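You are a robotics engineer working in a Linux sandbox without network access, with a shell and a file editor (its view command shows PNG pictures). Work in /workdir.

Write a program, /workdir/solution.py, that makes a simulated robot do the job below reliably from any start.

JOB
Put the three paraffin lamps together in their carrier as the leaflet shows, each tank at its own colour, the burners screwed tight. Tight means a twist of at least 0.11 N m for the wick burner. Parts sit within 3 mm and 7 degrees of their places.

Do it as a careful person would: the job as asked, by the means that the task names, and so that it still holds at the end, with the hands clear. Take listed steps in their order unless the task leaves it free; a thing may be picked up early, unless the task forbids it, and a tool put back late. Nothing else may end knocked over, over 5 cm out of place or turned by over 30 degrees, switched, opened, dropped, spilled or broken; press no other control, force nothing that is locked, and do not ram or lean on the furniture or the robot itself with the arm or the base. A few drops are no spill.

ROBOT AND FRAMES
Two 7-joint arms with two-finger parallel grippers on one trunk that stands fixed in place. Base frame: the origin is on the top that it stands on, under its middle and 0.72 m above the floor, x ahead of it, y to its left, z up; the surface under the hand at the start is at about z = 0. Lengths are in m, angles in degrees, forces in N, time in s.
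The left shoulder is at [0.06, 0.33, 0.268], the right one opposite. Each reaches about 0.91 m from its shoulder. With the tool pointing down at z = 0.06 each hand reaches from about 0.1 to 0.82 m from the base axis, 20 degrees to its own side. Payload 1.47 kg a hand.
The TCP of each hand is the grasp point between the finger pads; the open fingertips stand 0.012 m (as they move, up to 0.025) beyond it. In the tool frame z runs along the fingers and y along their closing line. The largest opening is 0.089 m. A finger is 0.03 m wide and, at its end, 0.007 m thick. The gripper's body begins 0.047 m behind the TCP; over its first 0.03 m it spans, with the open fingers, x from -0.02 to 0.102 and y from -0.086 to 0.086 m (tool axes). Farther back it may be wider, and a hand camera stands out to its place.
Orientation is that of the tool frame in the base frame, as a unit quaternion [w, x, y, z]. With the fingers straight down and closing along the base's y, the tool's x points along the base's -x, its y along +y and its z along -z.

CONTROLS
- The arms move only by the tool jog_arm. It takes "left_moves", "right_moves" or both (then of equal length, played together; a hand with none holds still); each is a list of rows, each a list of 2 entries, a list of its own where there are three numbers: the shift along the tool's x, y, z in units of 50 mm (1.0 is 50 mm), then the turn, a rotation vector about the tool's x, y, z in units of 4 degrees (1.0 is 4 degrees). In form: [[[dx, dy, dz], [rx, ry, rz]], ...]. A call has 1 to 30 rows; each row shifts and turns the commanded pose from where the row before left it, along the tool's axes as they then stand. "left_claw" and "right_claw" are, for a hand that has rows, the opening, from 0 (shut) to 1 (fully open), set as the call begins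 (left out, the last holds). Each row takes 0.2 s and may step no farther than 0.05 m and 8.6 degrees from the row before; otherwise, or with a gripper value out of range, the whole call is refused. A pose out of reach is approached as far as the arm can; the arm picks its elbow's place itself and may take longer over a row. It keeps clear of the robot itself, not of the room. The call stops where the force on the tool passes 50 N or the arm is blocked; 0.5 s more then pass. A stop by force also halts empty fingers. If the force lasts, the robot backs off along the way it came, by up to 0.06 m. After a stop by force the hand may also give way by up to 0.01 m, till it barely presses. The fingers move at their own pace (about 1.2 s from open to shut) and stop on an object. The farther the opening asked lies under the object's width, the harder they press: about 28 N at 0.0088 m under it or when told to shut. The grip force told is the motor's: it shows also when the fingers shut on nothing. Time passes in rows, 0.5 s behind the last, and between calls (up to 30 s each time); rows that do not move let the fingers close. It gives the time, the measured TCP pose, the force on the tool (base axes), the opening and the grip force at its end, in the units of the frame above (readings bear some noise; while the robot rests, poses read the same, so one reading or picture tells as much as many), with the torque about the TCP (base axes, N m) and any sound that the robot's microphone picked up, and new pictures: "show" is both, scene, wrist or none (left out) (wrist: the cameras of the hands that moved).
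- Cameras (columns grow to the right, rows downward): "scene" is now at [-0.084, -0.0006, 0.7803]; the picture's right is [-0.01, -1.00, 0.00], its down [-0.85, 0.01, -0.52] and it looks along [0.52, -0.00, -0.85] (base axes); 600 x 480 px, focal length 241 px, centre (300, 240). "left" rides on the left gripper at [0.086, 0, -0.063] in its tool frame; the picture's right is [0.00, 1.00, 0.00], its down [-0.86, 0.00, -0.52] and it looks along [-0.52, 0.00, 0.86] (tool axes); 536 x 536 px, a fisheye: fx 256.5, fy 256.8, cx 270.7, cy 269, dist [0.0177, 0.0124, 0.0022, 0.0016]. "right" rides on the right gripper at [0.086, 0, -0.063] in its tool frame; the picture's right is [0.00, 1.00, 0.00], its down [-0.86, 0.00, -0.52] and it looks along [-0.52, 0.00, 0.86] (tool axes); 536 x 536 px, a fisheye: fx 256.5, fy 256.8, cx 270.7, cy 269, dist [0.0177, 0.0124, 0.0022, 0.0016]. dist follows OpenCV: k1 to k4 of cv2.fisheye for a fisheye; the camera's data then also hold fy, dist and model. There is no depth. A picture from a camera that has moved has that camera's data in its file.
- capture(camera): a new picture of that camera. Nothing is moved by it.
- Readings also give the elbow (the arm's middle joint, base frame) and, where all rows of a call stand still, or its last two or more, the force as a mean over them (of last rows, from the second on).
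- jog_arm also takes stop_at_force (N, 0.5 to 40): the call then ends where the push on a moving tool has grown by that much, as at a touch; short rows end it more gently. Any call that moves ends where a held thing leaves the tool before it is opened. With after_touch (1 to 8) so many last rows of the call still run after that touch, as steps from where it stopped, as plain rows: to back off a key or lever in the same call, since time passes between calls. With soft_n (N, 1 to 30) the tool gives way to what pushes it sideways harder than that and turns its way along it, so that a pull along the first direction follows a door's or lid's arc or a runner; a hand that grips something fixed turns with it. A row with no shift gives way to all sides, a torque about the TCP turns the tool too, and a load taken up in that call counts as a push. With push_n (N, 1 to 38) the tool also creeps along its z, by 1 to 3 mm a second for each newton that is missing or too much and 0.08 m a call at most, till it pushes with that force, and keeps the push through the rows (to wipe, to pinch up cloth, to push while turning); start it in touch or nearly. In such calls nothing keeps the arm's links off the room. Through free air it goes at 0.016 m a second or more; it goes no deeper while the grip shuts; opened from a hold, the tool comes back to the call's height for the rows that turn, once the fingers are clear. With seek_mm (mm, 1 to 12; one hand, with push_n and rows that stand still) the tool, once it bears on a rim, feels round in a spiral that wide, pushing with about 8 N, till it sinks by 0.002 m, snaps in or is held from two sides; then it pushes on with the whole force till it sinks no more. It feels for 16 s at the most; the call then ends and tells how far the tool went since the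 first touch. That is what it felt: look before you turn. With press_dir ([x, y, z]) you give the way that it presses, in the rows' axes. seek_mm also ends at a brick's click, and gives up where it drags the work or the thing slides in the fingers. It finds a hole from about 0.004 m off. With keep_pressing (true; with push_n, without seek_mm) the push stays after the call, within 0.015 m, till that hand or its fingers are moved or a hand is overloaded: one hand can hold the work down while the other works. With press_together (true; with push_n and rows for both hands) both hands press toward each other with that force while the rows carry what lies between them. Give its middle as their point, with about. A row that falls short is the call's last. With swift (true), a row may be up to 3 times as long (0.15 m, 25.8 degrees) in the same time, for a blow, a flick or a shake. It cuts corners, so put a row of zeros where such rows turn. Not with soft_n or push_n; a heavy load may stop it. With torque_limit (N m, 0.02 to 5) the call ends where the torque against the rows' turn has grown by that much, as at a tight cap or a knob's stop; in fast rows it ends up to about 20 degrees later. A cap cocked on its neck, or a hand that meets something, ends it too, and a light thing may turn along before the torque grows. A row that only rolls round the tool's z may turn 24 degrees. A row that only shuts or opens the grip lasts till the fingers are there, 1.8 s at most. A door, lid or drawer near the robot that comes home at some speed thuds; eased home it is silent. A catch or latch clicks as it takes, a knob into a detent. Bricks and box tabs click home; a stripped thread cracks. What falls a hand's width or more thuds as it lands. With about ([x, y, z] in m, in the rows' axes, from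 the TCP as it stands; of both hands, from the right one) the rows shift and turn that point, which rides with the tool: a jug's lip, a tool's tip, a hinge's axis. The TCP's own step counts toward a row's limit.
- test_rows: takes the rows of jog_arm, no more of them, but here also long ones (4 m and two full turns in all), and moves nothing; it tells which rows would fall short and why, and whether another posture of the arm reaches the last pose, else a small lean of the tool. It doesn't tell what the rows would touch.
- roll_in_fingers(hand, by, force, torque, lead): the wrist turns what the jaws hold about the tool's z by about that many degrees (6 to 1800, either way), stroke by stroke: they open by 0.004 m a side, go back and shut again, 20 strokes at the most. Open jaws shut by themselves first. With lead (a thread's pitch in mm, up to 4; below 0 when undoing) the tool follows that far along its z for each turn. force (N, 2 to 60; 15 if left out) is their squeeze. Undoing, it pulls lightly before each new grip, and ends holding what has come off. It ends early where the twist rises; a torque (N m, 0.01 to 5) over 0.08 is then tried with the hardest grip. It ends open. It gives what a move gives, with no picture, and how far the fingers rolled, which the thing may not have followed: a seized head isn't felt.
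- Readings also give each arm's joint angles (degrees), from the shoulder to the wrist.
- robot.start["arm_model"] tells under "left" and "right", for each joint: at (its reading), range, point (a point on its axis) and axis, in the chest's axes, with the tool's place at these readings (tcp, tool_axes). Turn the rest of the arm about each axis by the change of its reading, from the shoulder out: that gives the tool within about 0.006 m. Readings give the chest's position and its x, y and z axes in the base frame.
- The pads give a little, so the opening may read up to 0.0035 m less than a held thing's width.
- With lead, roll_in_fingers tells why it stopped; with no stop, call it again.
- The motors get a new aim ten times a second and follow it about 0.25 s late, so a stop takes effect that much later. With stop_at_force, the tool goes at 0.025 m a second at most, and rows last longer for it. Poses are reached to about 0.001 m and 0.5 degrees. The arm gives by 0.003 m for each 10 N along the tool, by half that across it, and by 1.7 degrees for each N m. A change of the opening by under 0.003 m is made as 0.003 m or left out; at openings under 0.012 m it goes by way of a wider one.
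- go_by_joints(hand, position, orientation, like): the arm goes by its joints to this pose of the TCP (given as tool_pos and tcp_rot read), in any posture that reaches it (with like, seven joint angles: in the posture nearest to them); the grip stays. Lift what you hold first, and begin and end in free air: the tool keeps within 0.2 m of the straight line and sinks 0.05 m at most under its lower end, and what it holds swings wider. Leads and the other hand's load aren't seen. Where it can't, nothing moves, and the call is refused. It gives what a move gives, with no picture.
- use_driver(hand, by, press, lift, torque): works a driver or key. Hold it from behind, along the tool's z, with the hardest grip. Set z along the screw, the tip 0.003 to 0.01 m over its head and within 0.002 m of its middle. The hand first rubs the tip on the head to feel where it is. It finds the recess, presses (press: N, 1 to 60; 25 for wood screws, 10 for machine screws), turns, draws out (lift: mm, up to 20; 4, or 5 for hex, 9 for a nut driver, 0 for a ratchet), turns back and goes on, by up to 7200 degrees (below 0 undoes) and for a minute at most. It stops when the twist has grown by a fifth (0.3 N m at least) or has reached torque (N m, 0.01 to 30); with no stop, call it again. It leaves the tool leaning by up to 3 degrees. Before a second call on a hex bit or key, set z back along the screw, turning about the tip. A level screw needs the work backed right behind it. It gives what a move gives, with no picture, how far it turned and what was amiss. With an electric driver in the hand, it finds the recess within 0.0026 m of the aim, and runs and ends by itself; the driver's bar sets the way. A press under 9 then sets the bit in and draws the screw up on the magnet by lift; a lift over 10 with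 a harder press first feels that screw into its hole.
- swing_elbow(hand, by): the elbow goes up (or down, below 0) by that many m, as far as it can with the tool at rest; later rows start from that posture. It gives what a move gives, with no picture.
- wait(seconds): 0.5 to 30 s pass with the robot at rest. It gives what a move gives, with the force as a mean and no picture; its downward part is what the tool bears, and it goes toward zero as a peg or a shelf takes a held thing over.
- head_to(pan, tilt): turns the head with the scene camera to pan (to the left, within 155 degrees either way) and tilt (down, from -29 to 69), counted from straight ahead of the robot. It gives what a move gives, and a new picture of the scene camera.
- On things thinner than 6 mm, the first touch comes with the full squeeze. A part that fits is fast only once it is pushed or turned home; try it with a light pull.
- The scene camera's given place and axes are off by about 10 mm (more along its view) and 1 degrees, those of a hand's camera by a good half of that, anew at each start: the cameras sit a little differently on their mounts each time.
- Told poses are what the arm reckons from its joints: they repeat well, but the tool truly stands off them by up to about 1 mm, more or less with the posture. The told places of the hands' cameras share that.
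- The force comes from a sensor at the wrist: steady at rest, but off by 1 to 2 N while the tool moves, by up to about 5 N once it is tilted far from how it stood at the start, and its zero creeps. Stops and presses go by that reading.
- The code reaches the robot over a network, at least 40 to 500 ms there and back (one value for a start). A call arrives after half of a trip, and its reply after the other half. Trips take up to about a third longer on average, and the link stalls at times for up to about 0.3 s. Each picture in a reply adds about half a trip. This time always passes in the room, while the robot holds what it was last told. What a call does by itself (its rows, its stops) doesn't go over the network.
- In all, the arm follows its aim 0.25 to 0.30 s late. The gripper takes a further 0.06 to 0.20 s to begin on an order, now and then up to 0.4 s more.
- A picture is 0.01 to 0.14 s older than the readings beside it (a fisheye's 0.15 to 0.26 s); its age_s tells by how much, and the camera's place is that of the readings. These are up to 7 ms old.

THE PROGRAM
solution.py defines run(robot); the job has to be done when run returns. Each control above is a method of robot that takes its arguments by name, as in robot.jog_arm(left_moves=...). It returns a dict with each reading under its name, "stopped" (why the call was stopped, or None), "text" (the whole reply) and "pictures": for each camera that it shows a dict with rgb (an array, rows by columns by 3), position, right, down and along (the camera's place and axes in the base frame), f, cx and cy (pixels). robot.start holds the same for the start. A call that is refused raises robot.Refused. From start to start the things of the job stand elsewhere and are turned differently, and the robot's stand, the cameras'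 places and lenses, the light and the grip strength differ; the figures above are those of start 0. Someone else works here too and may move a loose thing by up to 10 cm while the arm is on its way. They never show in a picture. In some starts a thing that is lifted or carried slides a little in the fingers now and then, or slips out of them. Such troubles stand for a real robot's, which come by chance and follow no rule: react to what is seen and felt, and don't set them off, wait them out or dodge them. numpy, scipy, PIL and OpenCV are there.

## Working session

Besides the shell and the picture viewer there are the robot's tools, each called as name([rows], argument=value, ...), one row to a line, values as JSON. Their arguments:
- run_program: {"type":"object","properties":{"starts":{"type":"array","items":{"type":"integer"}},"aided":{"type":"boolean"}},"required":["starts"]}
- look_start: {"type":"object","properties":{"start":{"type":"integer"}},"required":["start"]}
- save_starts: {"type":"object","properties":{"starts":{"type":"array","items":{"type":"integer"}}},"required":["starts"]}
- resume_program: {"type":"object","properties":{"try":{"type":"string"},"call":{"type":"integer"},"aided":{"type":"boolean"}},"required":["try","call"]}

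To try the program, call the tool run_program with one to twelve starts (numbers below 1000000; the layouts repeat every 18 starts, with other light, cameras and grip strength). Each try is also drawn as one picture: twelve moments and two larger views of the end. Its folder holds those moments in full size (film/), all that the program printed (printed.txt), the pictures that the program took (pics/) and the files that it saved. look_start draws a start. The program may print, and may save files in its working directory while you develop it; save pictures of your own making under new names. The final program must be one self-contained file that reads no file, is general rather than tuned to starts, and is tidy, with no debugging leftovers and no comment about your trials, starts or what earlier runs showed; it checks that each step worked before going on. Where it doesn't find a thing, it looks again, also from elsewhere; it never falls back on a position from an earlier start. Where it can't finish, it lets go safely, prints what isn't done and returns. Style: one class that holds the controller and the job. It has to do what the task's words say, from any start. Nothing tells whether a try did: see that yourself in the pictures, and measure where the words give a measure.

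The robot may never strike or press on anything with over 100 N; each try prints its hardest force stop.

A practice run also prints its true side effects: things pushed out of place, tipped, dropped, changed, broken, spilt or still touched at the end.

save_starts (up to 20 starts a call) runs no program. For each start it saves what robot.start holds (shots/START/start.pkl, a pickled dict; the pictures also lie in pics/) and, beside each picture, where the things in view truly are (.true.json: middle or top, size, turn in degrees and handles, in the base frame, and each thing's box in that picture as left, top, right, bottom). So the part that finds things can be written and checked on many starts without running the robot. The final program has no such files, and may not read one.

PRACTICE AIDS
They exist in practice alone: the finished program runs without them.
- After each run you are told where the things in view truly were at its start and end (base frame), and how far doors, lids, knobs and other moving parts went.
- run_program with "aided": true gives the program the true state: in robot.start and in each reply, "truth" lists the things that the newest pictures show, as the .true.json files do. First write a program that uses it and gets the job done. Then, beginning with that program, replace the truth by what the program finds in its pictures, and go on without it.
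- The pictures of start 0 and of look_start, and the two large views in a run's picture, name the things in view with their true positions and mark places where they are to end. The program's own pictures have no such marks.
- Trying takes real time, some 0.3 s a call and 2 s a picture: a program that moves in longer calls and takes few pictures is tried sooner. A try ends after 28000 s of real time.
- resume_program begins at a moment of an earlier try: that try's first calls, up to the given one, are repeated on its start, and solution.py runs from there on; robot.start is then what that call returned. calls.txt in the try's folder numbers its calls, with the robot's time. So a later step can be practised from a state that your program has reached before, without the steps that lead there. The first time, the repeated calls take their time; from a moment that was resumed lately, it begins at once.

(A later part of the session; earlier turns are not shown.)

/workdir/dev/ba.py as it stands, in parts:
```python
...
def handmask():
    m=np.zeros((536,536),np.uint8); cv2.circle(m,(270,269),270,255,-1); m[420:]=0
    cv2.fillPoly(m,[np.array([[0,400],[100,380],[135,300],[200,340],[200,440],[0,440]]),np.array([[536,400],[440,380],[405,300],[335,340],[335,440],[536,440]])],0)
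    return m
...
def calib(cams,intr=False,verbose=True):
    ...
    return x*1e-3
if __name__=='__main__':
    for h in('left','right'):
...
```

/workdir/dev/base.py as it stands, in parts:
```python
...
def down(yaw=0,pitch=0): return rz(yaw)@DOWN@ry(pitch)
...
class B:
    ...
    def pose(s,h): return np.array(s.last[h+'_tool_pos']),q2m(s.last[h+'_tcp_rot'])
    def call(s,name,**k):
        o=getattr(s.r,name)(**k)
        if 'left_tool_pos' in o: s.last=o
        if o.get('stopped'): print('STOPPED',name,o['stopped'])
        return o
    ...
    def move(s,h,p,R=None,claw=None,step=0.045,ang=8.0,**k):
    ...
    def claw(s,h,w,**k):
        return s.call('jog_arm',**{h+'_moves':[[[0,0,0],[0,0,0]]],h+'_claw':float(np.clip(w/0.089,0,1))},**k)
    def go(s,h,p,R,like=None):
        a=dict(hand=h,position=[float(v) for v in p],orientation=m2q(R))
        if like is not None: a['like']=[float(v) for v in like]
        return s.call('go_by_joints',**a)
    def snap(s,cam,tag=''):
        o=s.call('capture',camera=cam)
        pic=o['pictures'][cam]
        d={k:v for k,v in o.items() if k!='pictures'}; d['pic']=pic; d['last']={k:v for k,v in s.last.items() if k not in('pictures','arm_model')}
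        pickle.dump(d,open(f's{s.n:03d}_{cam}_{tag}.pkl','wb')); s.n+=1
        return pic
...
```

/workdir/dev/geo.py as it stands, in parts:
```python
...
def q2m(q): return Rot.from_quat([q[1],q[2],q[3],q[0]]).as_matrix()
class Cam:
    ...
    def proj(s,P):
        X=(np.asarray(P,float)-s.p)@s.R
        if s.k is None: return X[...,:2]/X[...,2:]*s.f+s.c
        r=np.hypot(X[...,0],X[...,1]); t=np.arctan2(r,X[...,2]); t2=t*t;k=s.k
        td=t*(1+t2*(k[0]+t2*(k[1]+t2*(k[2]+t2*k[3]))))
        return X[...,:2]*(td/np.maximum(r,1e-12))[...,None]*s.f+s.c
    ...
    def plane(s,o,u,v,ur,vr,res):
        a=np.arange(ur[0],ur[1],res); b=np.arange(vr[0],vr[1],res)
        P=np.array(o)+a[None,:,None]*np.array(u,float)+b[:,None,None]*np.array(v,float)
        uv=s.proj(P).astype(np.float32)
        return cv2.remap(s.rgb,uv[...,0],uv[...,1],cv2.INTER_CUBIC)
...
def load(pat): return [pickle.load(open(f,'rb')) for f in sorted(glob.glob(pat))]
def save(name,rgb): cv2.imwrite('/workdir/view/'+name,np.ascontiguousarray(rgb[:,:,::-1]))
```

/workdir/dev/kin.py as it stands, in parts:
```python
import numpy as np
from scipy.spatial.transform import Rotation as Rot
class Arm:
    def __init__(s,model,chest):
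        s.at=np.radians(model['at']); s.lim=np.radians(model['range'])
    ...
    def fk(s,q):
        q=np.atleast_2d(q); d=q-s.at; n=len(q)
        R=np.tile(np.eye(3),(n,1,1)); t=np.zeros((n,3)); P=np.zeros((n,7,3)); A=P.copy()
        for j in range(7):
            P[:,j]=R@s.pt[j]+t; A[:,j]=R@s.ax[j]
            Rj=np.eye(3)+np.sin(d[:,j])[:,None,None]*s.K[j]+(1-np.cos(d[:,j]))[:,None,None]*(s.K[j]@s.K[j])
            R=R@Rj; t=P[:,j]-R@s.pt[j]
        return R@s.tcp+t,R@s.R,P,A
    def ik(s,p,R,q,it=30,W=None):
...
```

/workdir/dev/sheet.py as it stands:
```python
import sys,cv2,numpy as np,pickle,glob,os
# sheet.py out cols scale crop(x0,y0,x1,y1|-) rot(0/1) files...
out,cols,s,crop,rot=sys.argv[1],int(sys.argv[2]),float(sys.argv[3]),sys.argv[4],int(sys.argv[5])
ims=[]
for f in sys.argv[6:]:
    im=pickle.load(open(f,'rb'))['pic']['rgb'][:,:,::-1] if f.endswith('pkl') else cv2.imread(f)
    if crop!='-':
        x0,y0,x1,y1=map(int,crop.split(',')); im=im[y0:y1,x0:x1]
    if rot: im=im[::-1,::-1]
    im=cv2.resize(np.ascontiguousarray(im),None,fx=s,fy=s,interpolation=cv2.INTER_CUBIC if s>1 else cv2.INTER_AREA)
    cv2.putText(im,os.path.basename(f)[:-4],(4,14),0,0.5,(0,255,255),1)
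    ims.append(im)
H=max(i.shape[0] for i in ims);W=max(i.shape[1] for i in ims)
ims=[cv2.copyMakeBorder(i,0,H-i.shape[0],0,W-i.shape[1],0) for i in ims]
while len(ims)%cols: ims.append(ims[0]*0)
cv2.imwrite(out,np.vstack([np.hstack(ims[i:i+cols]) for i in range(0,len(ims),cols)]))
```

```bash
cd /workdir; cat dev/kin.py >> dev/base.py; cat >> dev/base.py <<'E'
class B2(B):
    def __init__(s,robot):
        super().__init__(robot)
        st=robot.start
        if 'arm_model' in st: s.arm={h:Arm(st['arm_model'][h],np.array(st['chest position'])) for h in('left','right')}
        s.rng=np.random.default_rng(0)
    def q(s,h): return np.radians(s.last[h+'_joint angles'])
    def posture(s,h,p,R):
        a=s.arm[h]; seeds=s.rng.uniform(a.lim[:,0],a.lim[:,1],(120,7)); seeds[:,1]*=0.4; seeds[:,2]*=0.5; seeds[:,4]*=0.4; seeds[:,3]=2; seeds[:,5]=1.3
        seeds[0]=s.q(h)
        q,e=a.ik(np.array(p,float),R,seeds,40); q=q[e<2e-4]
        _,_,P,_=a.fk(q)
        marg=np.minimum(q-a.lim[:,0],a.lim[:,1]-q)
        c=0.5*q[:,2]**2+0.2*q[:,4]**2+(np.maximum(0,0.35-marg)**2).sum(1)*20+np.maximum(0,-0.42-P[:,3,1])*30+np.maximum(0,0.42-P[:,3,2])*20+0.05*((q-s.q(h))**2).sum(1)
        return np.degrees(q[np.argmin(c)])
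    def goto(s,h,p,R):
        like=s.posture(h,p,R); t=s.last['clock']
        o=s.go(h,p,R,like); print('goto',h,np.array(p),like.round(0),o[h+'_joint angles'],round(o['clock']-t,1),(s.pose(h)[0]-p)*1e3)
        return o
    def look(s,h,target,dist,yaw,pitch,tag='',R=None):
        R=down(yaw,pitch) if R is None else R
        al=R@np.array([-0.518,0,0.855]); c=np.array(target)-al*dist
        p=c-R@np.array([0.0865,0,-0.063])
        s.goto(h,p,R); s.call('wait',seconds=0.6)
        return s.snap(h,tag)
E
cat > dev/ex2.py <<'E'
def run(robot):
    b=B2(robot)
    o=b.goto('right',[0.40,-0.40,0.30],down(0)); print(o['text'])
    b.goto('left',[0.30,0.10,0.20],down(0))
    for i in range(3):
        o=b.call('wait',seconds=0.5); print(o['clock'],o['left_tool_pos'],o['left_tcp_rot'],o['left_joint angles'])
    o=b.move('left',[0.26,0.015,0.14],down(0),show='wrist'); print(o['clock'],o['left_tool_pos'],o['left_tcp_rot'],o['left_joint angles'])
    pickle.dump({'pic':o['pictures']['left']},open('t_show.pkl','wb'))
    b.snap('left','settle')
    for i in range(3):
        o=b.call('wait',seconds=0.5); print(o['clock'],o['left_tool_pos'],o['left_tcp_rot'],o['left_joint angles']); b.snap('left','settle')
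    C=[0.26,0.015,0.025]
    for h in('left','right'):
        for i,(d,yaw,pitch) in enumerate([(0.2,0,0),(0.2,0,30),(0.2,60,0),(0.2,-60,0),(0.2,120,10),(0.2,-120,10),(0.3,0,0),(0.14,0,10),(0.14,90,10),(0.14,-90,10)]):
            b.look(h,C,d,yaw,pitch,f'cal{i}')
        b.move(h,b.pose(h)[0]+[0,0,0.15])
        b.goto(h,[0.38,0.38 if h=='left' else -0.38,0.3],down(0))
    # the right camera looks at the left gripper
    b.goto('left',[0.25,0.1,0.2],down(90))
    b.look('right',[0.25,0.1,0.22],0.26,90,-45,'grip_front')
    for w in (0.054,0.03,0.0):
        o=b.claw('left',w); o=b.call('wait',seconds=0.5); print(w,o['left_gripper_width'],o['left_finger_force'],o['left_tool_pos']); b.snap('right',f'grip_front{w}'); b.snap('left',f'own{w}')
    b.claw('left',0.089)
    b.move('left',[0.25,0.1,0.2],down(180)); b.call('wait',seconds=0.5); b.snap('right','grip_side'); b.snap('scene','grip')
    b.move('left',[0.25,0.1,0.2],down(135)); b.call('wait',seconds=0.5); b.snap('right','grip_45')
E
cat dev/base.py dev/ex2.py > solution.py
```

```text
(no output)
```

run_program(starts=[0], aided=true)

```text
start 0: the program ran to its end; ended at 154 s after 101 calls; force stops 0; side effects: none; picture: runs/004_start0/film.png
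truly, at the start (base frame, m): lamp carrier middle [0.26, 0.015, 0.026], turned -90.0 degrees; red lamp tank middle [0.314, 0.414, 0.031], turned -92.0 degrees; flame dome middle [0.192, -0.513, 0.013], turned -21.0 degrees; glass chimney middle [0.58, -0.29, 0.048], turned 160.0 degrees; reflector middle [0.211, -0.387, 0.055], turned -90.0 degrees; green lamp tank middle [0.462, 0.446, 0.028], turned -31.0 degrees; flame dome middle [0.433, -0.49, 0.013], turned 162.0 degrees; glass chimney middle [0.3, -0.303, 0.056], turned -90.0 degrees; reflector middle [0.299, -0.387, 0.055], turned -90.0 degrees; blue lamp tank middle [0.182, 0.399, 0.031], turned 72.0 degrees; flame dome middle [0.311, -0.483, 0.013], turned 126.0 degrees; glass chimney middle [0.388, -0.303, 0.056], turned -90.0 degrees; reflector middle [0.387, -0.387, 0.055], turned -90.0 degrees; wick burner middle [0.221, 0.318, 0.041], turned -92.0 degrees; wick burner middle [0.305, 0.252, 0.019], turned 115.0 degrees; wick burner middle [0.403, 0.367, 0.024], turned 145.0 degrees
truly, at the end (base frame, m): lamp carrier middle [0.26, 0.015, 0.026], turned -90.0 degrees; red lamp tank middle [0.314, 0.414, 0.031], turned -92.0 degrees; reflector middle [0.211, -0.387, 0.055], turned -90.0 degrees; green lamp tank middle [0.462, 0.446, 0.028], turned -31.0 degrees; flame dome middle [0.433, -0.49, 0.013], turned 162.0 degrees; glass chimney middle [0.3, -0.303, 0.056], turned -90.0 degrees; reflector middle [0.299, -0.387, 0.055], turned -90.0 degrees; blue lamp tank middle [0.182, 0.399, 0.031], turned 72.0 degrees; flame dome middle [0.311, -0.483, 0.013], turned 126.0 degrees; glass chimney middle [0.388, -0.303, 0.056], turned -90.0 degrees; reflector middle [0.387, -0.387, 0.055], turned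 -90.0 degrees; wick burner middle [0.221, 0.318, 0.041], turned -92.0 degrees; wick burner middle [0.305, 0.252, 0.019], turned 115.0 degrees; wick burner middle [0.403, 0.367, 0.024], turned 145.0 degrees; night lamp leaflet middle [0.492, 0.024, 0.133], turned -91.0 degrees; burner board middle [0.311, 0.366, 0.019], turned -92.0 degrees
3.3, -6.7, 139.6, 12.1, 44.2, -138.0] 1.6 [-0.5135  0.2    -0.111 ]
goto left [0.26   0.0386 0.0784] [ 55. -10.  -1. 159.  14.  24. -48.] [54.3, -9.9, 0.1, 158.8, 14.8, 23.5, -49.0] 2.9 [ 0.     -0.1135  0.089 ]
goto left [ 0.26   -0.0086  0.0784] [ 67.   6.  -5. 136.  -6.  47. 156.] [64.0, 6.2, -2.4, 135.3, -6.1, 47.7, 156.0] 5.1 [ 0.4    -0.6865  0.189 ]
goto left [0.38 0.38 0.3 ] [-42. -35.  26. 133.  14.  79. 156.] [-42.3, -34.2, 25.5, 132.6, 14.3, 79.5, 156.4] 3.0 [0.2 0.6 0. ]
goto right [0.2429 0.015  0.133 ] [  48.   -7.   15.  142.    3.   45. -120.] [41.5, -7.3, 20.6, 141.5, 3.3, 45.6, -120.5] 6.4 [-0.3  0.1 -0.6]
goto right [0.2992 0.015  0.1271] [  37.   14.    8.  117.   20.   72. -145.] [32.3, 14.6, 13.1, 117.0, 18.7, 71.5, -144.1] 1.7 [ 0.409   0.7    -0.2807]
goto right [0.2515 0.0002 0.133 ] [ 129.  -23.  -68.  142.  -28.   50. -159.] [127.6, -21.4, -66.7, 142.2, -26.1, 49.7, -159.9] 2.9 [-0.35  -0.191 -0.3  ]
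goto right [0.2515 0.0298 0.133 ] [ 71.  -4.  -9. 138.  -1.  46. -57.] [70.3, -3.8, -8.3, 138.0, -0.7, 45.9, -57.6] 3.1 [0.15  0.091 0.3  ]
goto right [0.259  0.0167 0.1343] [ 65.  -2.  -1. 135. -10.  53. 131.] [61.5, -1.5, 2.6, 134.4, -10.4, 53.4, 130.6] 4.8 [-0.2431  0.2426 -0.0286]
goto right [0.259  0.0133 0.1343] [ 63. -12.  -3. 150.  -1.  32.   1.] [61.6, -12.0, -1.7, 149.7, -0.9, 32.1, 0.5] 3.7 [ 0.0569 -0.5426  0.6714]
goto right [0.1911 0.015  0.2185] [  72.  -19.   -2.  138.   -1.   61. -110.] [71.4, -19.1, -2.1, 137.9, -0.9, 60.9, -110.0] 3.3 [ 0.2 -0.2  0.2]
goto right [0.2836 0.015  0.0784] [  55.    7.   -1.  135.   12.   45. -135.] [58.3, 7.2, -4.6, 134.8, 12.1, 44.7, -135.2] 1.6 [-0.1135 -0.5    -0.411 ]
goto right [0.26   0.0386 0.0784] [ 75.  10. -12. 130.  -3.  49. 156.] [75.4, 10.4, -12.0, 130.0, -3.3, 48.7, 155.9] 6.9 [ 0.1     0.1865 -0.211 ]
goto right [ 0.26   -0.0086  0.0784] [ 63.  -5.  -6. 154.  12.  23. -44.] [62.7, -5.4, -5.9, 154.1, 13.2, 23.2, -44.9] 5.1 [ 0.3     0.4135 -0.011 ]
goto right [ 0.38 -0.38  0.3 ] [-51. -37.  31. 133.  18.  81. 152.] [-49.6, -36.8, 30.6, 132.5, 18.1, 80.6, 152.9] 4.5 [0.1 0.1 0.3]
goto left [0.25 0.1  0.2 ] [ 52. -33.  -2. 152.  -1.  61. -39.] [51.2, -33.0, -0.8, 151.6, -0.3, 61.4, -39.5] 4.8 [ 0.  -0.2  0. ]
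goto right [ 0.25   -0.0467  0.2986] [ 26. -53.   9. 159.  54.  58.  99.] [25.3, -52.8, 9.6, 158.8, 54.7, 58.5, 98.9] 2.4 [-0.8    -0.1895 -0.5737]
0.054 0.0541 0.0 [0.2501, 0.0997, 0.2001]
0.03 0.0299 0.0 [0.2501, 0.0997, 0.2002]
0.0 0.0 22.5 [0.2501, 0.0997, 0.2002]
```

```bash
cd /workdir; head -50 runs/004_start0/printed.txt; ls runs/004_start0/*.pkl | xargs -n1 basename | tr '\n' ' '; cd dev; python3 - <<'E'
from ba import *
for h in('left','right'):
    D=load(f'/workdir/runs/004_start0/s*_{h}_cal*.pkl')
    for d in D[:4]:
        c=Cam(d['pic']); R=q2m(d['last'][h+'_tcp_rot']); p=np.array(d['last'][h+'_tool_pos'])
        print(R.T@(c.p-p),(R.T@c.R)[:,2],d['pic']['age_s'])
    calib([Cam(d['pic']) for d in D]); calib([Cam(d['pic']) for d in D],True)
D=load('/workdir/runs/004_start0/t_show.pkl')+load('/workdir/runs/004_start0/*settle.pkl')
ref=cv2.cvtColor(D[-1]['pic']['rgb'],cv2.COLOR_RGB2GRAY).astype(np.float32)[120:290,120:420]
for d in D:
    g=cv2.cvtColor(d['pic']['rgb'],cv2.COLOR_RGB2GRAY).astype(np.float32)[120:290,120:420]
    w=np.eye(2,3,dtype=np.float32); cv2.findTransformECC(ref,g,w,cv2.MOTION_TRANSLATION)
    print(d['pic']['position'],w[:,2],(g-ref).std(),g.mean())
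E
cd ../runs/004_start0; python3 ../../dev/sheet.py ../../view/a.png 3 1.2 - 0 *right_grip*
```

```text
goto right [ 0.4 -0.4  0.3] [-43. -29.  25. 129.  12.  77. 156.] [-42.5, -29.0, 24.8, 129.7, 12.0, 77.1, 156.5] 6.6 [ 0.2  0.4 -0.5]
clock: 6.6
left_tool_pos: [0.3683, 0.1324, 0.332]
left_tcp_rot: [0.0, 0.0, 1.0, 0.0]
left_contact_force: [-0.1, -0.2, 0.1]
left_ft_torque: [0.03, -0.02, 0.0]
left_gripper_width: 0.0887
left_finger_force: 0.0
left_joint angles: [61.2, -24.1, -22.9, 121.3, -9.2, 81.3, -138.5]
left_elbow: [0.0408, 0.4061, 0.5551]
right_tool_pos: [0.4002, -0.3996, 0.2995]
right_tcp_rot: [0.002, -0.003, 1.0, -0.002]
right_contact_force: [-0.1, -0.1, 0.0]
right_ft_torque: [0.01, -0.01, 0.01]
right_gripper_width: 0.0887
right_finger_force: 0.1
right_joint angles: [-42.5, -29.0, 24.8, 129.7, 12.0, 77.1, 156.5]
right_elbow: [0.0012, -0.246, 0.5471]
chest position: [0.0, 0.0001, 0.268]
chest axes: [[1.0, 0.0, 0.0], [0.0, 1.0, 0.0], [0.0, 0.0, 1.0]]
head pan, tilt: [-0.5, 58.6]
goto left [0.3 0.1 0.2] [  46.  -25.   -2.  146.   -1.   59. -135.] [46.8, -25.3, -2.8, 146.0, -1.5, 59.2, -135.2] 1.4 [0.6 0.1 0.4]
9.2 [0.3006, 0.1001, 0.2002] [0.001, 0.003, 1.0, -0.001] [46.9, -25.4, -2.9, 146.1, -1.5, 59.1, -135.2]
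10.3 [0.3006, 0.1001, 0.2003] [0.001, 0.003, 1.0, -0.001] [46.9, -25.4, -2.9, 146.1, -1.5, 59.1, -135.2]
11.5 [0.3006, 0.1001, 0.2003] [0.001, 0.003, 1.0, -0.001] [46.9, -25.4, -2.9, 146.1, -1.5, 59.1, -135.2]
13.6 [0.2597, 0.015, 0.1395] [0.0, -0.002, 1.0, 0.0] [52.1, -11.2, 5.5, 144.6, 1.5, 46.5, -123.3]
15.2 [0.2597, 0.0149, 0.1395] [0.0, -0.002, 1.0, 0.0] [52.1, -11.1, 5.5, 144.6, 1.4, 46.5, -123.3]
16.6 [0.2597, 0.0149, 0.1395] [0.0, -0.002, 1.0, 0.0] [52.1, -11.1, 5.5, 144.6, 1.4, 46.5, -123.3]
18.0 [0.2597, 0.0149, 0.1395] [0.0, -0.002, 1.0, 0.0] [52.1, -11.1, 5.5, 144.6, 1.4, 46.5, -123.3]
goto left [0.2429 0.015  0.133 ] [  58.  -12.    2.  147.    0.   45. -121.] [58.6, -12.1, 1.3, 146.8, 0.4, 45.3, -120.2] 2.0 [-0.1  0.3 -0.2]
goto left [0.2992 0.015  0.1271] [  40.   11.    2.  121.   20.   72. -148.] [40.1, 10.8, 2.2, 121.4, 19.9, 72.0, -148.1] 1.7 [ 0.009  -0.6     0.1193]
goto left [0.2515 0.0002 0.133 ] [ 57.  -9.   3. 143.   1.  45. -61.] [55.4, -8.7, 4.4, 143.3, 0.9, 45.5, -60.8] 2.8 [-0.05   0.009  0.3  ]
goto left [0.2515 0.0298 0.133 ] [ 115.  -25.  -57.  147.  -27.   50. -162.] [113.2, -23.6, -55.6, 147.2, -25.5, 49.5, -162.8] 3.1 [ 0.35   0.191 -0.4  ]
goto left [0.259  0.0167 0.1343] [ 60. -17.  -3. 154.  -1.  33.  -2.] [59.2, -17.0, -1.8, 154.2, -0.1, 32.8, -2.5] 4.2 [-0.2431 -0.4574  0.1714]
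goto left [0.259  0.0133 0.1343] [ 59.  -7.   3. 140. -10.  52. 129.] [52.7, -6.4, 9.3, 139.8, -9.3, 52.6, 128.0] 3.7 [-0.0431 -0.0426  0.2714]
goto left [0.1911 0.015  0.2185] [  72.  -25.   -4.  142.   -2.   62. -111.] [72.4, -24.6, -4.4, 142.3, -2.3, 62.3, -110.4] 5.8 [-0.2 -0.1  0.2]
goto left [0.2836 0.015  0.0784] [  56.    3.   -5.  140.   12.   44. -138.] [57.9, 3.3, -6.7, 139.6, 12.1, 44.2, -138.0] 1.6 [-0.5135  0.2    -0.111 ]
goto left [0.26   0.0386 0.0784] [ 55. -10.  -1. 159.  14.  24. -48.] [54.3, -9.9, 0.1, 158.8, 14.8, 23.5, -49.0] 2.9 [ 0.     -0.1135  0.089 ]
goto left [ 0.26   -0.0086  0.0784] [ 67.   6.  -5. 136.  -6.  47. 156.] [64.0, 6.2, -2.4, 135.3, -6.1, 47.7, 156.0] 5.1 [ 0.4    -0.6865  0.189 ]
goto left [0.38 0.38 0.3 ] [-42. -35.  26. 133.  14.  79. 156.] [-42.3, -34.2, 25.5, 132.6, 14.3, 79.5, 156.4] 3.0 [0.2 0.6 0. ]
goto right [0.2429 0.015  0.133 ] [  48.   -7.   15.  142.    3.   45. -120.] [41.5, -7.3, 20.6, 141.5, 3.3, 45.6, -120.5] 6.4 [-0.3  0.1 -0.6]
goto right [0.2992 0.015  0.1271] [  37.   14.    8.  117.   20.   72. -145.] [32.3, 14.6, 13.1, 117.0, 18.7, 71.5, -144.1] 1.7 [ 0.409   0.7    -0.2807]
goto right [0.2515 0.0002 0.133 ] [ 129.  -23.  -68.  142.  -28.   50. -159.] [127.6, -21.4, -66.7, 142.2, -26.1, 49.7, -159.9] 2.9 [-0.35  -0.191 -0.3  ]
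goto right [0.2515 0.0298 0.133 ] [ 71.  -4.  -9. 138.  -1.  46. -57.] [70.3, -3.8, -8.3, 138.0, -0.7, 45.9, -57.6] 3.1 [0.15  0.091 0.3  ]
goto right [0.259  0.0167 0.1343] [ 65.  -2.  -1. 135. -10.  53. 131.] [61.5, -1.5, 2.6, 134.4, -10.4, 53.4, 130.6] 4.8 [-0.2431  0.2426 -0.0286]
goto right [0.259  0.0133 0.1343] [ 63. -12.  -3. 150.  -1.  32.   1.] [61.6, -12.0, -1.7, 149.7, -0.9, 32.1, 0.5] 3.7 [ 0.0569 -0.5426  0.6714]
goto right [0.1911 0.015  0.2185] [  72.  -19.   -2.  138.   -1.   61. -110.] [71.4, -19.1, -2.1, 137.9, -0.9, 60.9, -110.0] 3.3 [ 0.2 -0.2  0.2]
goto right [0.2836 0.015  0.0784] [  55.    7.   -1.  135.   12.   45. -135.] [58.3, 7.2, -4.6, 134.8, 12.1, 44.7, -135.2] 1.6 [-0.1135 -0.5    -0.411 ]
goto right [0.26   0.0386 0.0784] [ 75.  10. -12. 130.  -3.  49. 156.] [75.4, 10.4, -12.0, 130.0, -3.3, 48.7, 155.9] 6.9 [ 0.1     0.1865 -0.211 ]
goto right [ 0.26   -0.0086  0.0784] [ 63.  -5.  -6. 154.  12.  23. -44.] [62.7, -5.4, -5.9, 154.1, 13.2, 23.2, -44.9] 5.1 [ 0.3     0.4135 -0.011 ]
s000_left_settle.pkl s001_left_settle.pkl s002_left_settle.pkl s003_left_settle.pkl s004_left_cal0.pkl s005_left_cal1.pkl s006_left_cal2.pkl s007_left_cal3.pkl s008_left_cal4.pkl s009_left_cal5.pkl s010_left_cal6.pkl s011_left_cal7.pkl s012_left_cal8.pkl s013_left_cal9.pkl s014_right_cal0.pkl s015_right_cal1.pkl s016_right_cal2.pkl s017_right_cal3.pkl s018_right_cal4.pkl s019_right_cal5.pkl s020_right_cal6.pkl s021_right_cal7.pkl s022_right_cal8.pkl s023_right_cal9.pkl s024_right_grip_front.pkl s025_right_grip_front0.054.pkl s026_left_own0.054.pkl s027_right_grip_front0.03.pkl s028_left_own0.03.pkl s029_right_grip_front0.0.pkl s030_left_own0.0.pkl s031_right_grip_side.pkl s032_scene_grip.pkl s033_right_grip_45.pkl t_show.pkl [ 0.0864 -0.0002 -0.0632] [-0.5182 -0.0012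  0.8553] 0.204
[ 0.0861  0.0001 -0.0634] [-0.5165 -0.0016  0.8563] 0.21
[ 0.0862  0.0001 -0.0634] [-0.5173 -0.0012  0.8558] 0.208
[ 0.0862  0.0001 -0.0634] [-0.5171 -0.0015  0.8559] 0.199
996 [-3.359  -3.9919  2.5327  0.1372  4.0153 -0.0935] med 0.3292589806107848 sd [0.1383 0.1171 0.2877 0.2998 0.638  1.3535]
996 [-3.3464 -3.9112  1.2638 -3.1771  6.1404 -1.6439  1.8482  0.4841  0.6171] med 0.32463694789439496 sd [0.1571 0.1926 0.4348 3.2577 1.6943 1.4068 0.7576 0.4563 0.9532]
[ 0.0869  0.     -0.063 ] [-0.5176 -0.0004  0.8556] 0.187
[ 0.0867  0.0001 -0.0629] [-0.5184 -0.0017  0.8551] 0.193
[ 0.0864  0.0004 -0.0629] [-0.5177 -0.0015  0.8555] 0.215
[ 0.0863 -0.0005 -0.0628] [-0.5175 -0.0015  0.8557] 0.205
974 [ 5.55    2.8769 -4.0031  9.5298  1.8286 -9.7648] med 0.32167865027836157 sd [0.1523 0.1175 0.2925 0.2793 0.6774 1.2753]
974 [ 4.8242  3.1353 -4.9881  4.4747 -8.43   -6.049   1.7851 -3.1342  1.279 ] med 0.30470114288612093 sd [0.157  0.1714 0.3493 2.7578 1.4316 1.3245 0.6539 0.363  0.8099]
[0.1734 0.0146 0.2026] [0.0016 0.0376] 6.6519575 132.23619
[0.1734 0.0146 0.2026] [-0.007   0.0184] 4.844249 126.86606
[0.1734 0.0146 0.2026] [0.0163 0.0138] 2.158126 118.61461
[0.1734 0.0146 0.2026] [0.0233 0.0061] 2.203644 111.942314
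[0.1734 0.0146 0.2026] [0. 0.] 0.0 115.352036
```

View /workdir/view/a.png

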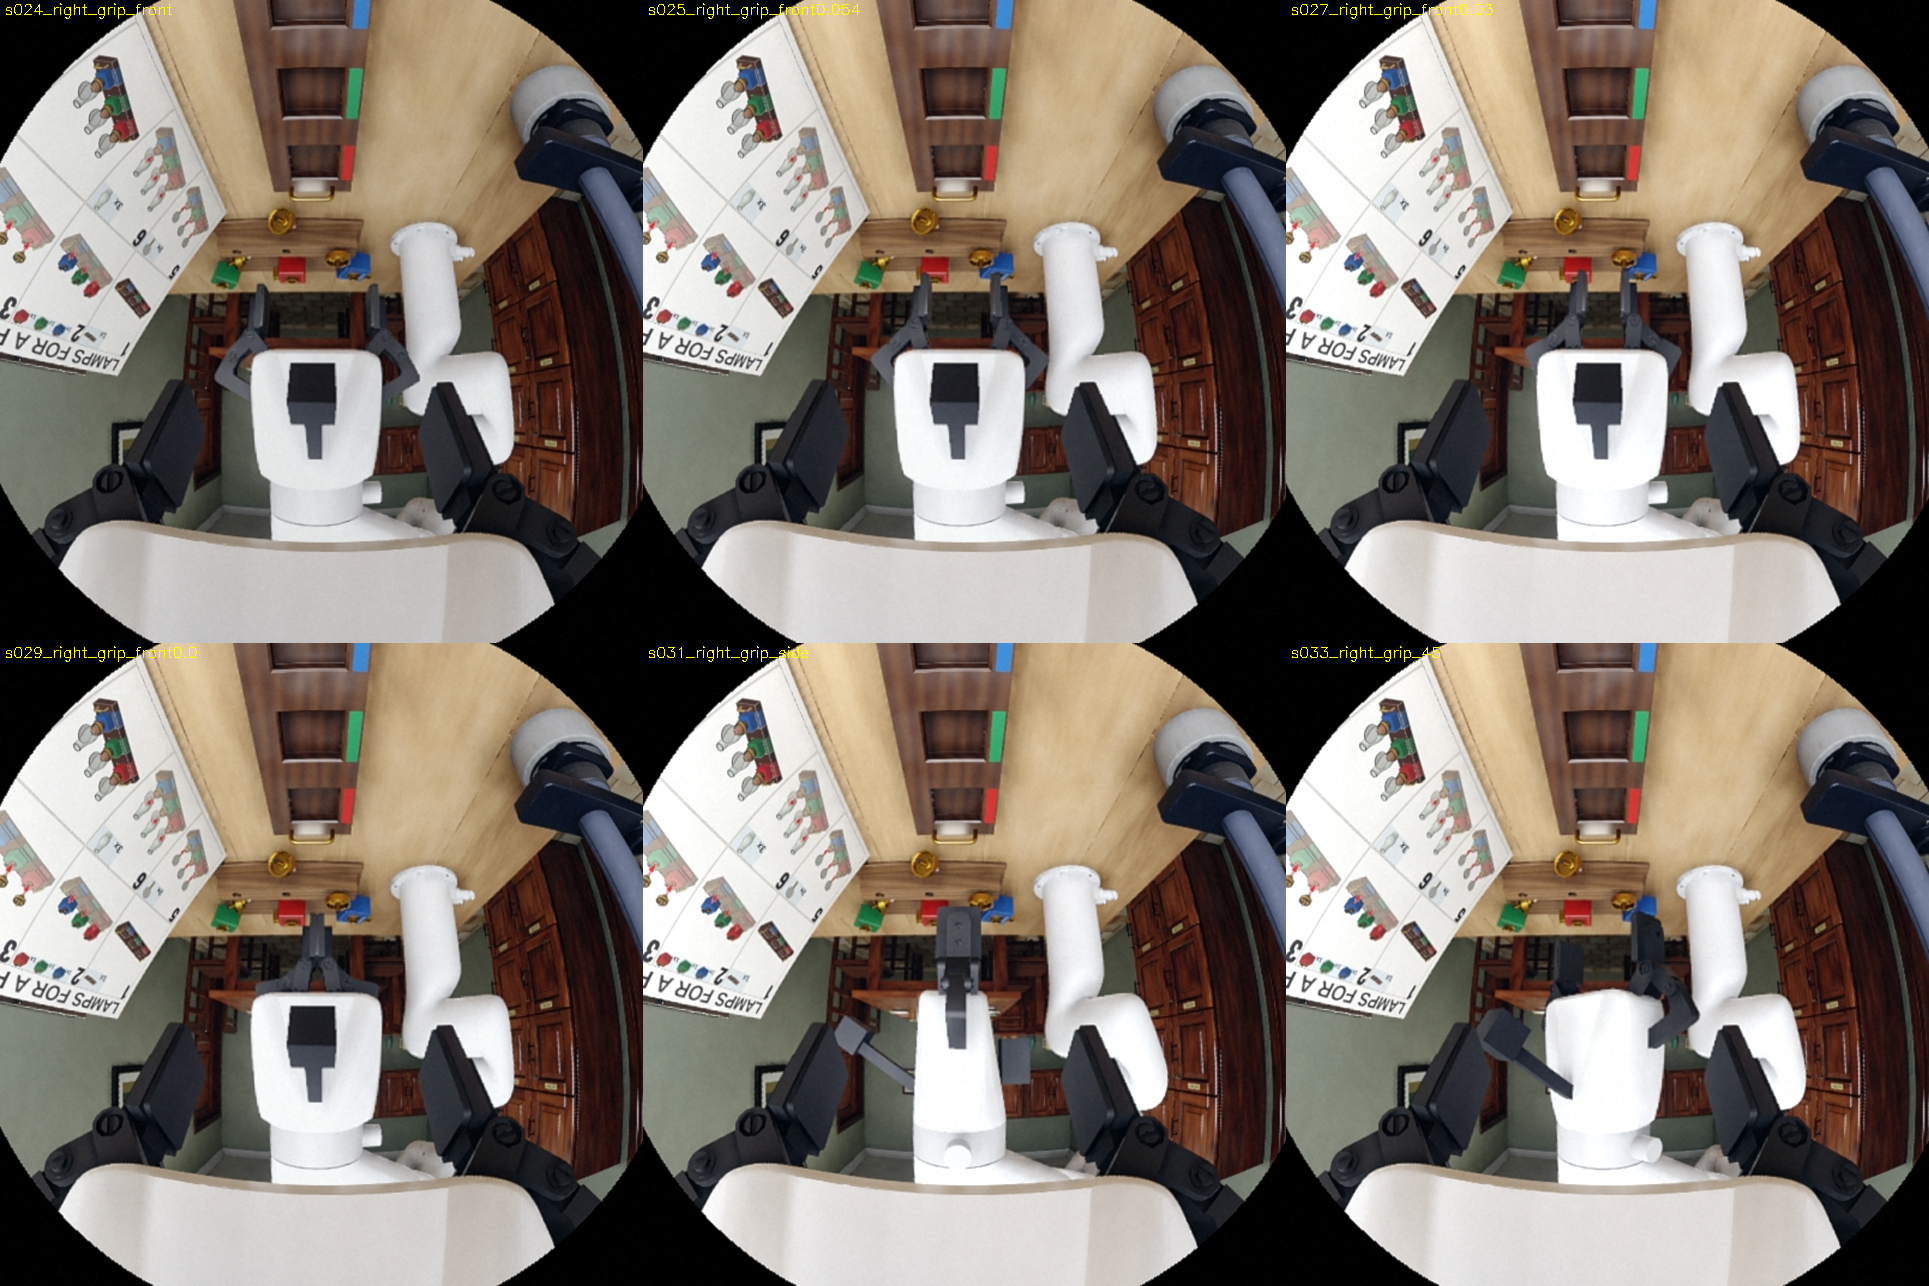

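```bash
cd /workdir/dev; cat > m1.py <<'E'
from ba import *
def grid(im,ur,vr,res,step=0.01):
    im=np.ascontiguousarray(im)
    for u in np.arange(np.ceil(ur[0]/step)*step,ur[1],step):
        x=int(round((u-ur[0])/res)); cv2.line(im,(x,0),(x,6),(255,255,0),1); cv2.putText(im,f'{u*1000:.0f}',(x-10,18),0,0.35,(255,255,0),1)
        for v in np.arange(np.ceil(vr[0]/step)*step,vr[1],step): cv2.circle(im,(x,int(round((v-vr[0])/res))),1,(0,255,255),-1)
    for v in np.arange(np.ceil(vr[0]/step)*step,vr[1],step):
        y=int(round((v-vr[0])/res)); cv2.putText(im,f'{v*1000:.0f}',(0,y+4),0,0.35,(255,255,0),1)
    return im
CL=np.array([-3.359,-3.9919,2.5327,0.1372,4.0153,-0.0935])*1e-3
CR=np.array([5.55,2.8769,-4.0031,9.5298,1.8286,-9.7648])*1e-3
if __name__=='__main__':
    D=load('/workdir/runs/004_start0/s*_left_cal*.pkl')
    out=[]
    for i in (0,1,8,9):
        c=Cam(D[i]['pic'],CL); ur=(-0.16,0.16);vr=(-0.06,0.06)
        out.append(grid(c.plane([0.26,0.015,0.022],[0,-1,0],[-1,0,0],ur,vr,0.0003),ur,vr,0.0003))
    save('a.png',np.vstack(out))
E
python3 m1.py
```

```text
(no output)
```

View /workdir/view/a.png

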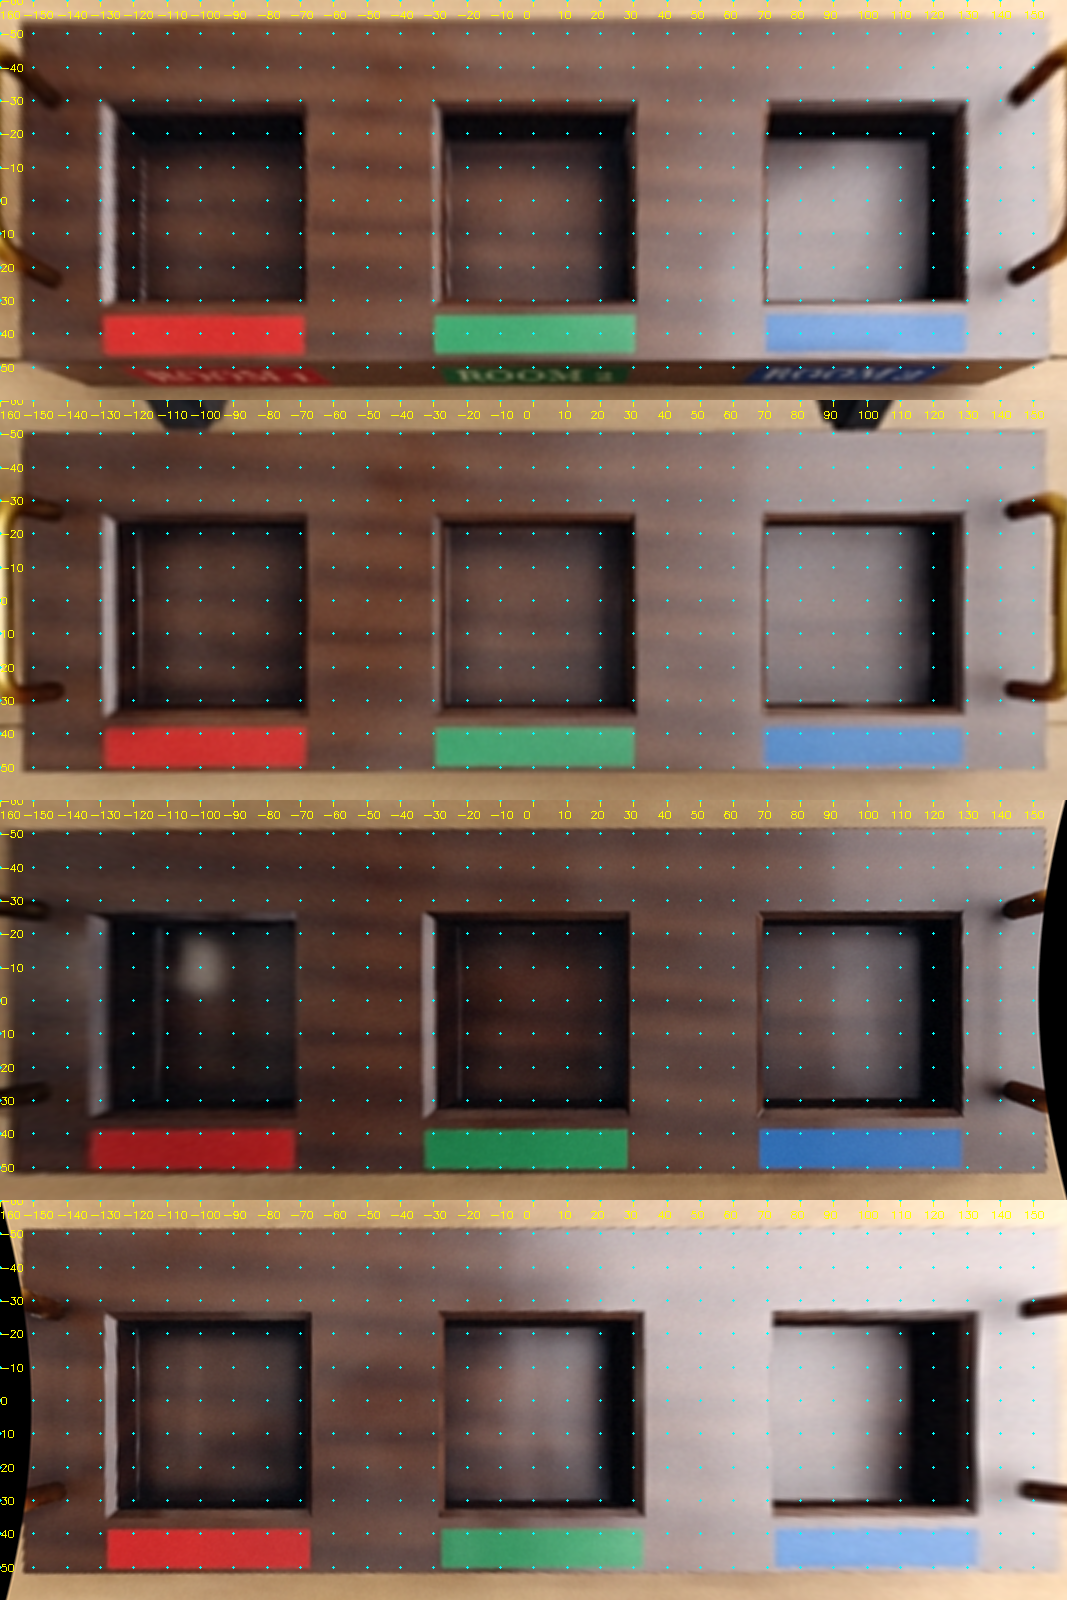

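```bash
cd /workdir/dev; cat > m2.py <<'E'
from m1 import *
from scipy.ndimage import map_coordinates
def strip_pts(g):
    # g: x,y,yaw,z,pitch,halfw,v0,v1 ; returns points and outward normals
    x,y,yaw,z,pitch,hw,v0,v1=g
    P=[];N=[]
    for k in(-1,0,1):
        for t in np.linspace(-0.85,0.85,12):
            P+=[[-v0,k*pitch+t*hw],[-v1,k*pitch+t*hw]];N+=[[1,0],[-1,0]]
        for t in np.linspace(0.3,0.7,4):
            for sgn in(-1,1): P.append([-(v0+t*(v1-v0)),k*pitch+sgn*hw]);N.append([0,sgn])
    c,s=np.cos(yaw),np.sin(yaw);M=np.array([[c,-s],[s,c]])
    P=np.array(P)@M.T+[x,y];N=np.array(N)@M.T
    return np.c_[P,np.full(len(P),z)],np.c_[N,np.zeros(len(N))]
def edges(c,P,N,reach):
    uv=c.proj(P);T=np.cross(N,[0,0,1]);t=c.proj(P+T*1e-4)-uv;t/=np.linalg.norm(t,axis=1)[:,None]
    n=np.c_[-t[:,1],t[:,0]];n*=np.sign(((c.proj(P+N*1e-4)-uv)*n).sum(1))[:,None]
    s=np.arange(-reach-2,reach+2.01,0.25);S=uv[:,None]+s[None,:,None]*n[:,None]
    im=c.rgb.astype(np.float32)
    pr=np.stack([map_coordinates(im[...,k],[S[...,1],S[...,0]],order=1) for k in range(3)],-1)
    ch=pr-pr.mean(-1,keepdims=True)
    d=np.linalg.norm(ch[:,8:]-ch[:,:-8],axis=-1);ss=s[4:-4]
    i=d.argmax(1);w=np.maximum(d-0.5*d.max(1,keepdims=True),0)*(np.abs(ss[None]-ss[i][:,None])<2)
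    off=(w*ss).sum(1)/np.maximum(w.sum(1),1e-6)
    ok=(d.max(1)>20)&(handmask()[np.clip(uv[:,1].astype(int),0,535),np.clip(uv[:,0].astype(int),0,535)]>0)
    return uv+off[:,None]*n,n,ok
if __name__=='__main__':
  for h,C0 in(('left',CL),('right',CR)):
   for src in('cam','tool'):
    D=load(f'/workdir/runs/004_start0/s*_{h}_cal*.pkl');cams=[Cam(d['pic'],C0) for d in D]
    if src=='tool':
        for c,d in zip(cams,D):
            R=q2m(d['last'][h+'_tcp_rot']); p=np.array(d['last'][h+'_tool_pos'])
            c.p0=p+R@[0.0864,0,-0.0632]; c.R0=R@np.array([[0,1,0],[-0.8556,0,-0.5176],[-0.5176,0,0.8556]]).T
    x=np.r_[C0,0.26,0.015,0,0.027,0.097,0.0295,0.0375,0.049]
    for reach in(4,2,2):
        P,N=strip_pts(x[6:]);E=[edges(c.set(x[:6]),P,N,reach) for c in cams]
        def fun(x,sep=False):
            P,N=strip_pts(x[6:]);r=[(((c.set(x[:6]).proj(P)-e[0])*e[1]).sum(1))[e[2]] for c,e in zip(cams,E)]
            return r if sep else np.concatenate(r)
        x=least_squares(fun,x,loss='cauchy',f_scale=0.5,x_scale=1e-3).x
    print(h,src,(x*1e3).round(2));print([round(float(np.median(np.abs(r))),2) for r in fun(x,True)])
    for c,e in zip(cams,E):
        def f2(d):
            g=x[6:].copy();g[:4]+=d;return (((c.proj(strip_pts(g)[0])-e[0])*e[1]).sum(1))[e[2]]
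        r=least_squares(f2,np.zeros(4),loss='cauchy',f_scale=0.5,x_scale=1e-3);print('   ',(r.x*1e3).round(2),np.median(np.abs(r.fun)).round(2))
E
python3 m2.py
```

```text
left cam [ -3.61  -3.68   1.24   0.11   5.82  -4.36 410.05  15.7    5.88  28.59  96.13  29.1  187.18 198.43]
[0.16, 0.1, 0.09, 0.13, 0.12, 0.17, 0.11, 0.12, 0.07, 0.12]
    [0.1  0.32 1.85 0.08] 0.15
    [-0.02 -0.03 -0.24 -0.19] 0.09
    [-0.03  0.23  0.95 -0.24] 0.06
    [ 0.01 -0.14 -1.04 -0.19] 0.11
    [ 0.16 -0.28 -0.92  0.23] 0.08
    [-0.27 -0.41 -0.63 -0.26] 0.07
    [-0.06  0.1   0.27 -0.15] 0.07
    [-0.05  0.12  0.43  0.12] 0.07
    [0.05 0.03 0.1  0.09] 0.06
    [-0.03 -0.09 -0.52 -0.14] 0.1
left tool [  -2.96   -3.7     1.07   -0.4     1.95    2.21    8.37   15.17   -1.1    28.58   96.25   29.13 -214.57 -203.32]
[0.23, 0.17, 0.19, 0.14, 0.19, 0.15, 0.16, 0.1, 0.19, 0.14]
    [ 0.02 -0.29  2.09  0.02] 0.14
    [-0.08  0.35 -1.39 -0.25] 0.1
    [-0.17 -0.4   1.56 -0.37] 0.05
    [-0.02 -0.11  0.28 -0.36] 0.09
    [ 0.24  0.19 -1.51  0.02] 0.08
    [-0.12  0.53 -1.97  0.09] 0.07
    [ 0.23  0.07  0.59 -0.24] 0.07
    [ 0.06 -0.03  0.24 -0.01] 0.07
    [-0.04 -0.38  1.69  0.2 ] 0.07
    [ 0.    0.13 -1.09  0.11] 0.1
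right cam [   5.61    2.66   -4.09    8.6     2.11  -10.08   31.39   13.71    3.93   28.18   95.76   28.98 -191.37 -180.22]
[0.11, 0.09, 0.08, 0.14, 0.09, 0.09, 0.12, 0.12, 0.1, 0.11]
    [-0.08 -0.27  1.26  0.13] 0.1
    [0.01 0.04 0.49 0.07] 0.09
    [-0.02 -0.02  0.68 -0.38] 0.05
    [-0.14  0.13 -1.15  0.01] 0.08
    [ 0.07  0.13 -0.89  0.03] 0.08
    [-0.08  0.13 -0.72 -0.11] 0.08
    [ 0.16 -0.27  1.71 -0.02] 0.16
    [ 0.06 -0.03  0.42  0.09] 0.08
    [ 0.   -0.04 -0.33  0.06] 0.06
    [-0.1   0.25 -1.12 -0.19] 0.06
right tool [  6.04   3.54  -4.77  11.32  -0.49  -0.09 205.84  15.11  -5.87  28.83  95.95  29.05 -17.3   -6.12]
[0.18, 0.09, 0.29, 0.12, 0.22, 0.09, 0.16, 0.14, 0.13, 0.08]
    [ 0.03 -0.25  1.1   0.19] 0.11
    [0.03 0.   1.41 0.03] 0.09
    [-0.24 -0.14  0.8  -0.18] 0.05
    [-0.03  0.03  0.41  0.04] 0.09
    [ 0.11 -0.05 -3.45 -0.34] 0.08
    [-0.1   0.03 -0.42 -0.04] 0.07
    [ 0.43  0.06 -0.37 -0.27] 0.18
    [-0.04  0.2   0.66  0.22] 0.09
    [ 0.07  0.13 -0.93  0.05] 0.08
    [-0.01 -0.07  0.07 -0.08] 0.08
```

```bash
cd /workdir/dev; cat > m3.py <<'E'
from m2 import *
def fitcal(pat,C0):
    D=load(pat);cams=[Cam(d['pic'],C0) for d in D]
    G=np.array([0.26,0.015,0,0.0285,0.096,0.029,0.0372,0.0484]);x=np.r_[C0,G[:4]]
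    for reach in(4,2,2):
        P,N=strip_pts(np.r_[x[6:],G[4:]]);E=[edges(c.set(x[:6]),P,N,reach) for c in cams]
        def fun(x):
            P,N=strip_pts(np.r_[x[6:],G[4:]]);return np.concatenate([(((c.set(x[:6]).proj(P)-e[0])*e[1]).sum(1))[e[2]] for c,e in zip(cams,E)])
        x=least_squares(fun,x,loss='cauchy',f_scale=0.5,x_scale=1e-3).x
    return x
if __name__=='__main__':
    a=fitcal('/workdir/runs/004_start0/s*_left_cal*.pkl',CL);b=fitcal('/workdir/runs/004_start0/s*_right_cal*.pkl',CR);print(a*1e3,b*1e3,sep='\n')
    open('cal0.py','w').write(f'import numpy as np\nCL=np.array({a[:6].round(6).tolist()})\nCR=np.array({b[:6].round(6).tolist()})\n')
E
python3 m3.py; python3 - <<'E'
from m1 import *
from cal0 import *
D=load('/workdir/runs/003_start0/s*_left_red*.pkl')
c2,s2=np.cos(np.radians(-2)),np.sin(np.radians(-2)); X=np.array([c2,s2,0]);Y=np.array([-s2,c2,0]);Z=np.array([0,0,1.]);O=np.array([0.309,0.414,0.008])
ur=(-0.045,0.045);res=0.00016
cams=[Cam(d['pic'],CL) for d in D]
a=[grid(cams[i].plane(O+Z*z,-Y,-X,ur,ur,res),ur,ur,res) for i,z in((1,0.046),(0,0.046),(3,0.046))]
b=[grid(cams[i].plane(O+Z*z,-Y,-X,ur,ur,res),ur,ur,res) for i,z in((1,0.038),(3,0.038))]
vr=(-0.07,0.02)
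b.append(grid(cams[3].plane(O-Y*0.027,X,-Z,ur,vr,res),ur,vr,res)[:563,:563])
save('a.png',np.vstack([np.hstack(a),np.hstack(b)]))
E
```

```text
[ -3.6013  -3.7053   1.4936  -0.0176   5.7969  -4.3931 260.1157  14.8214   5.9044  28.5688]
[  5.6316   2.6965  -4.4951   8.7482   2.0812  -9.8856 259.884   14.605    3.7306  28.207 ]
```

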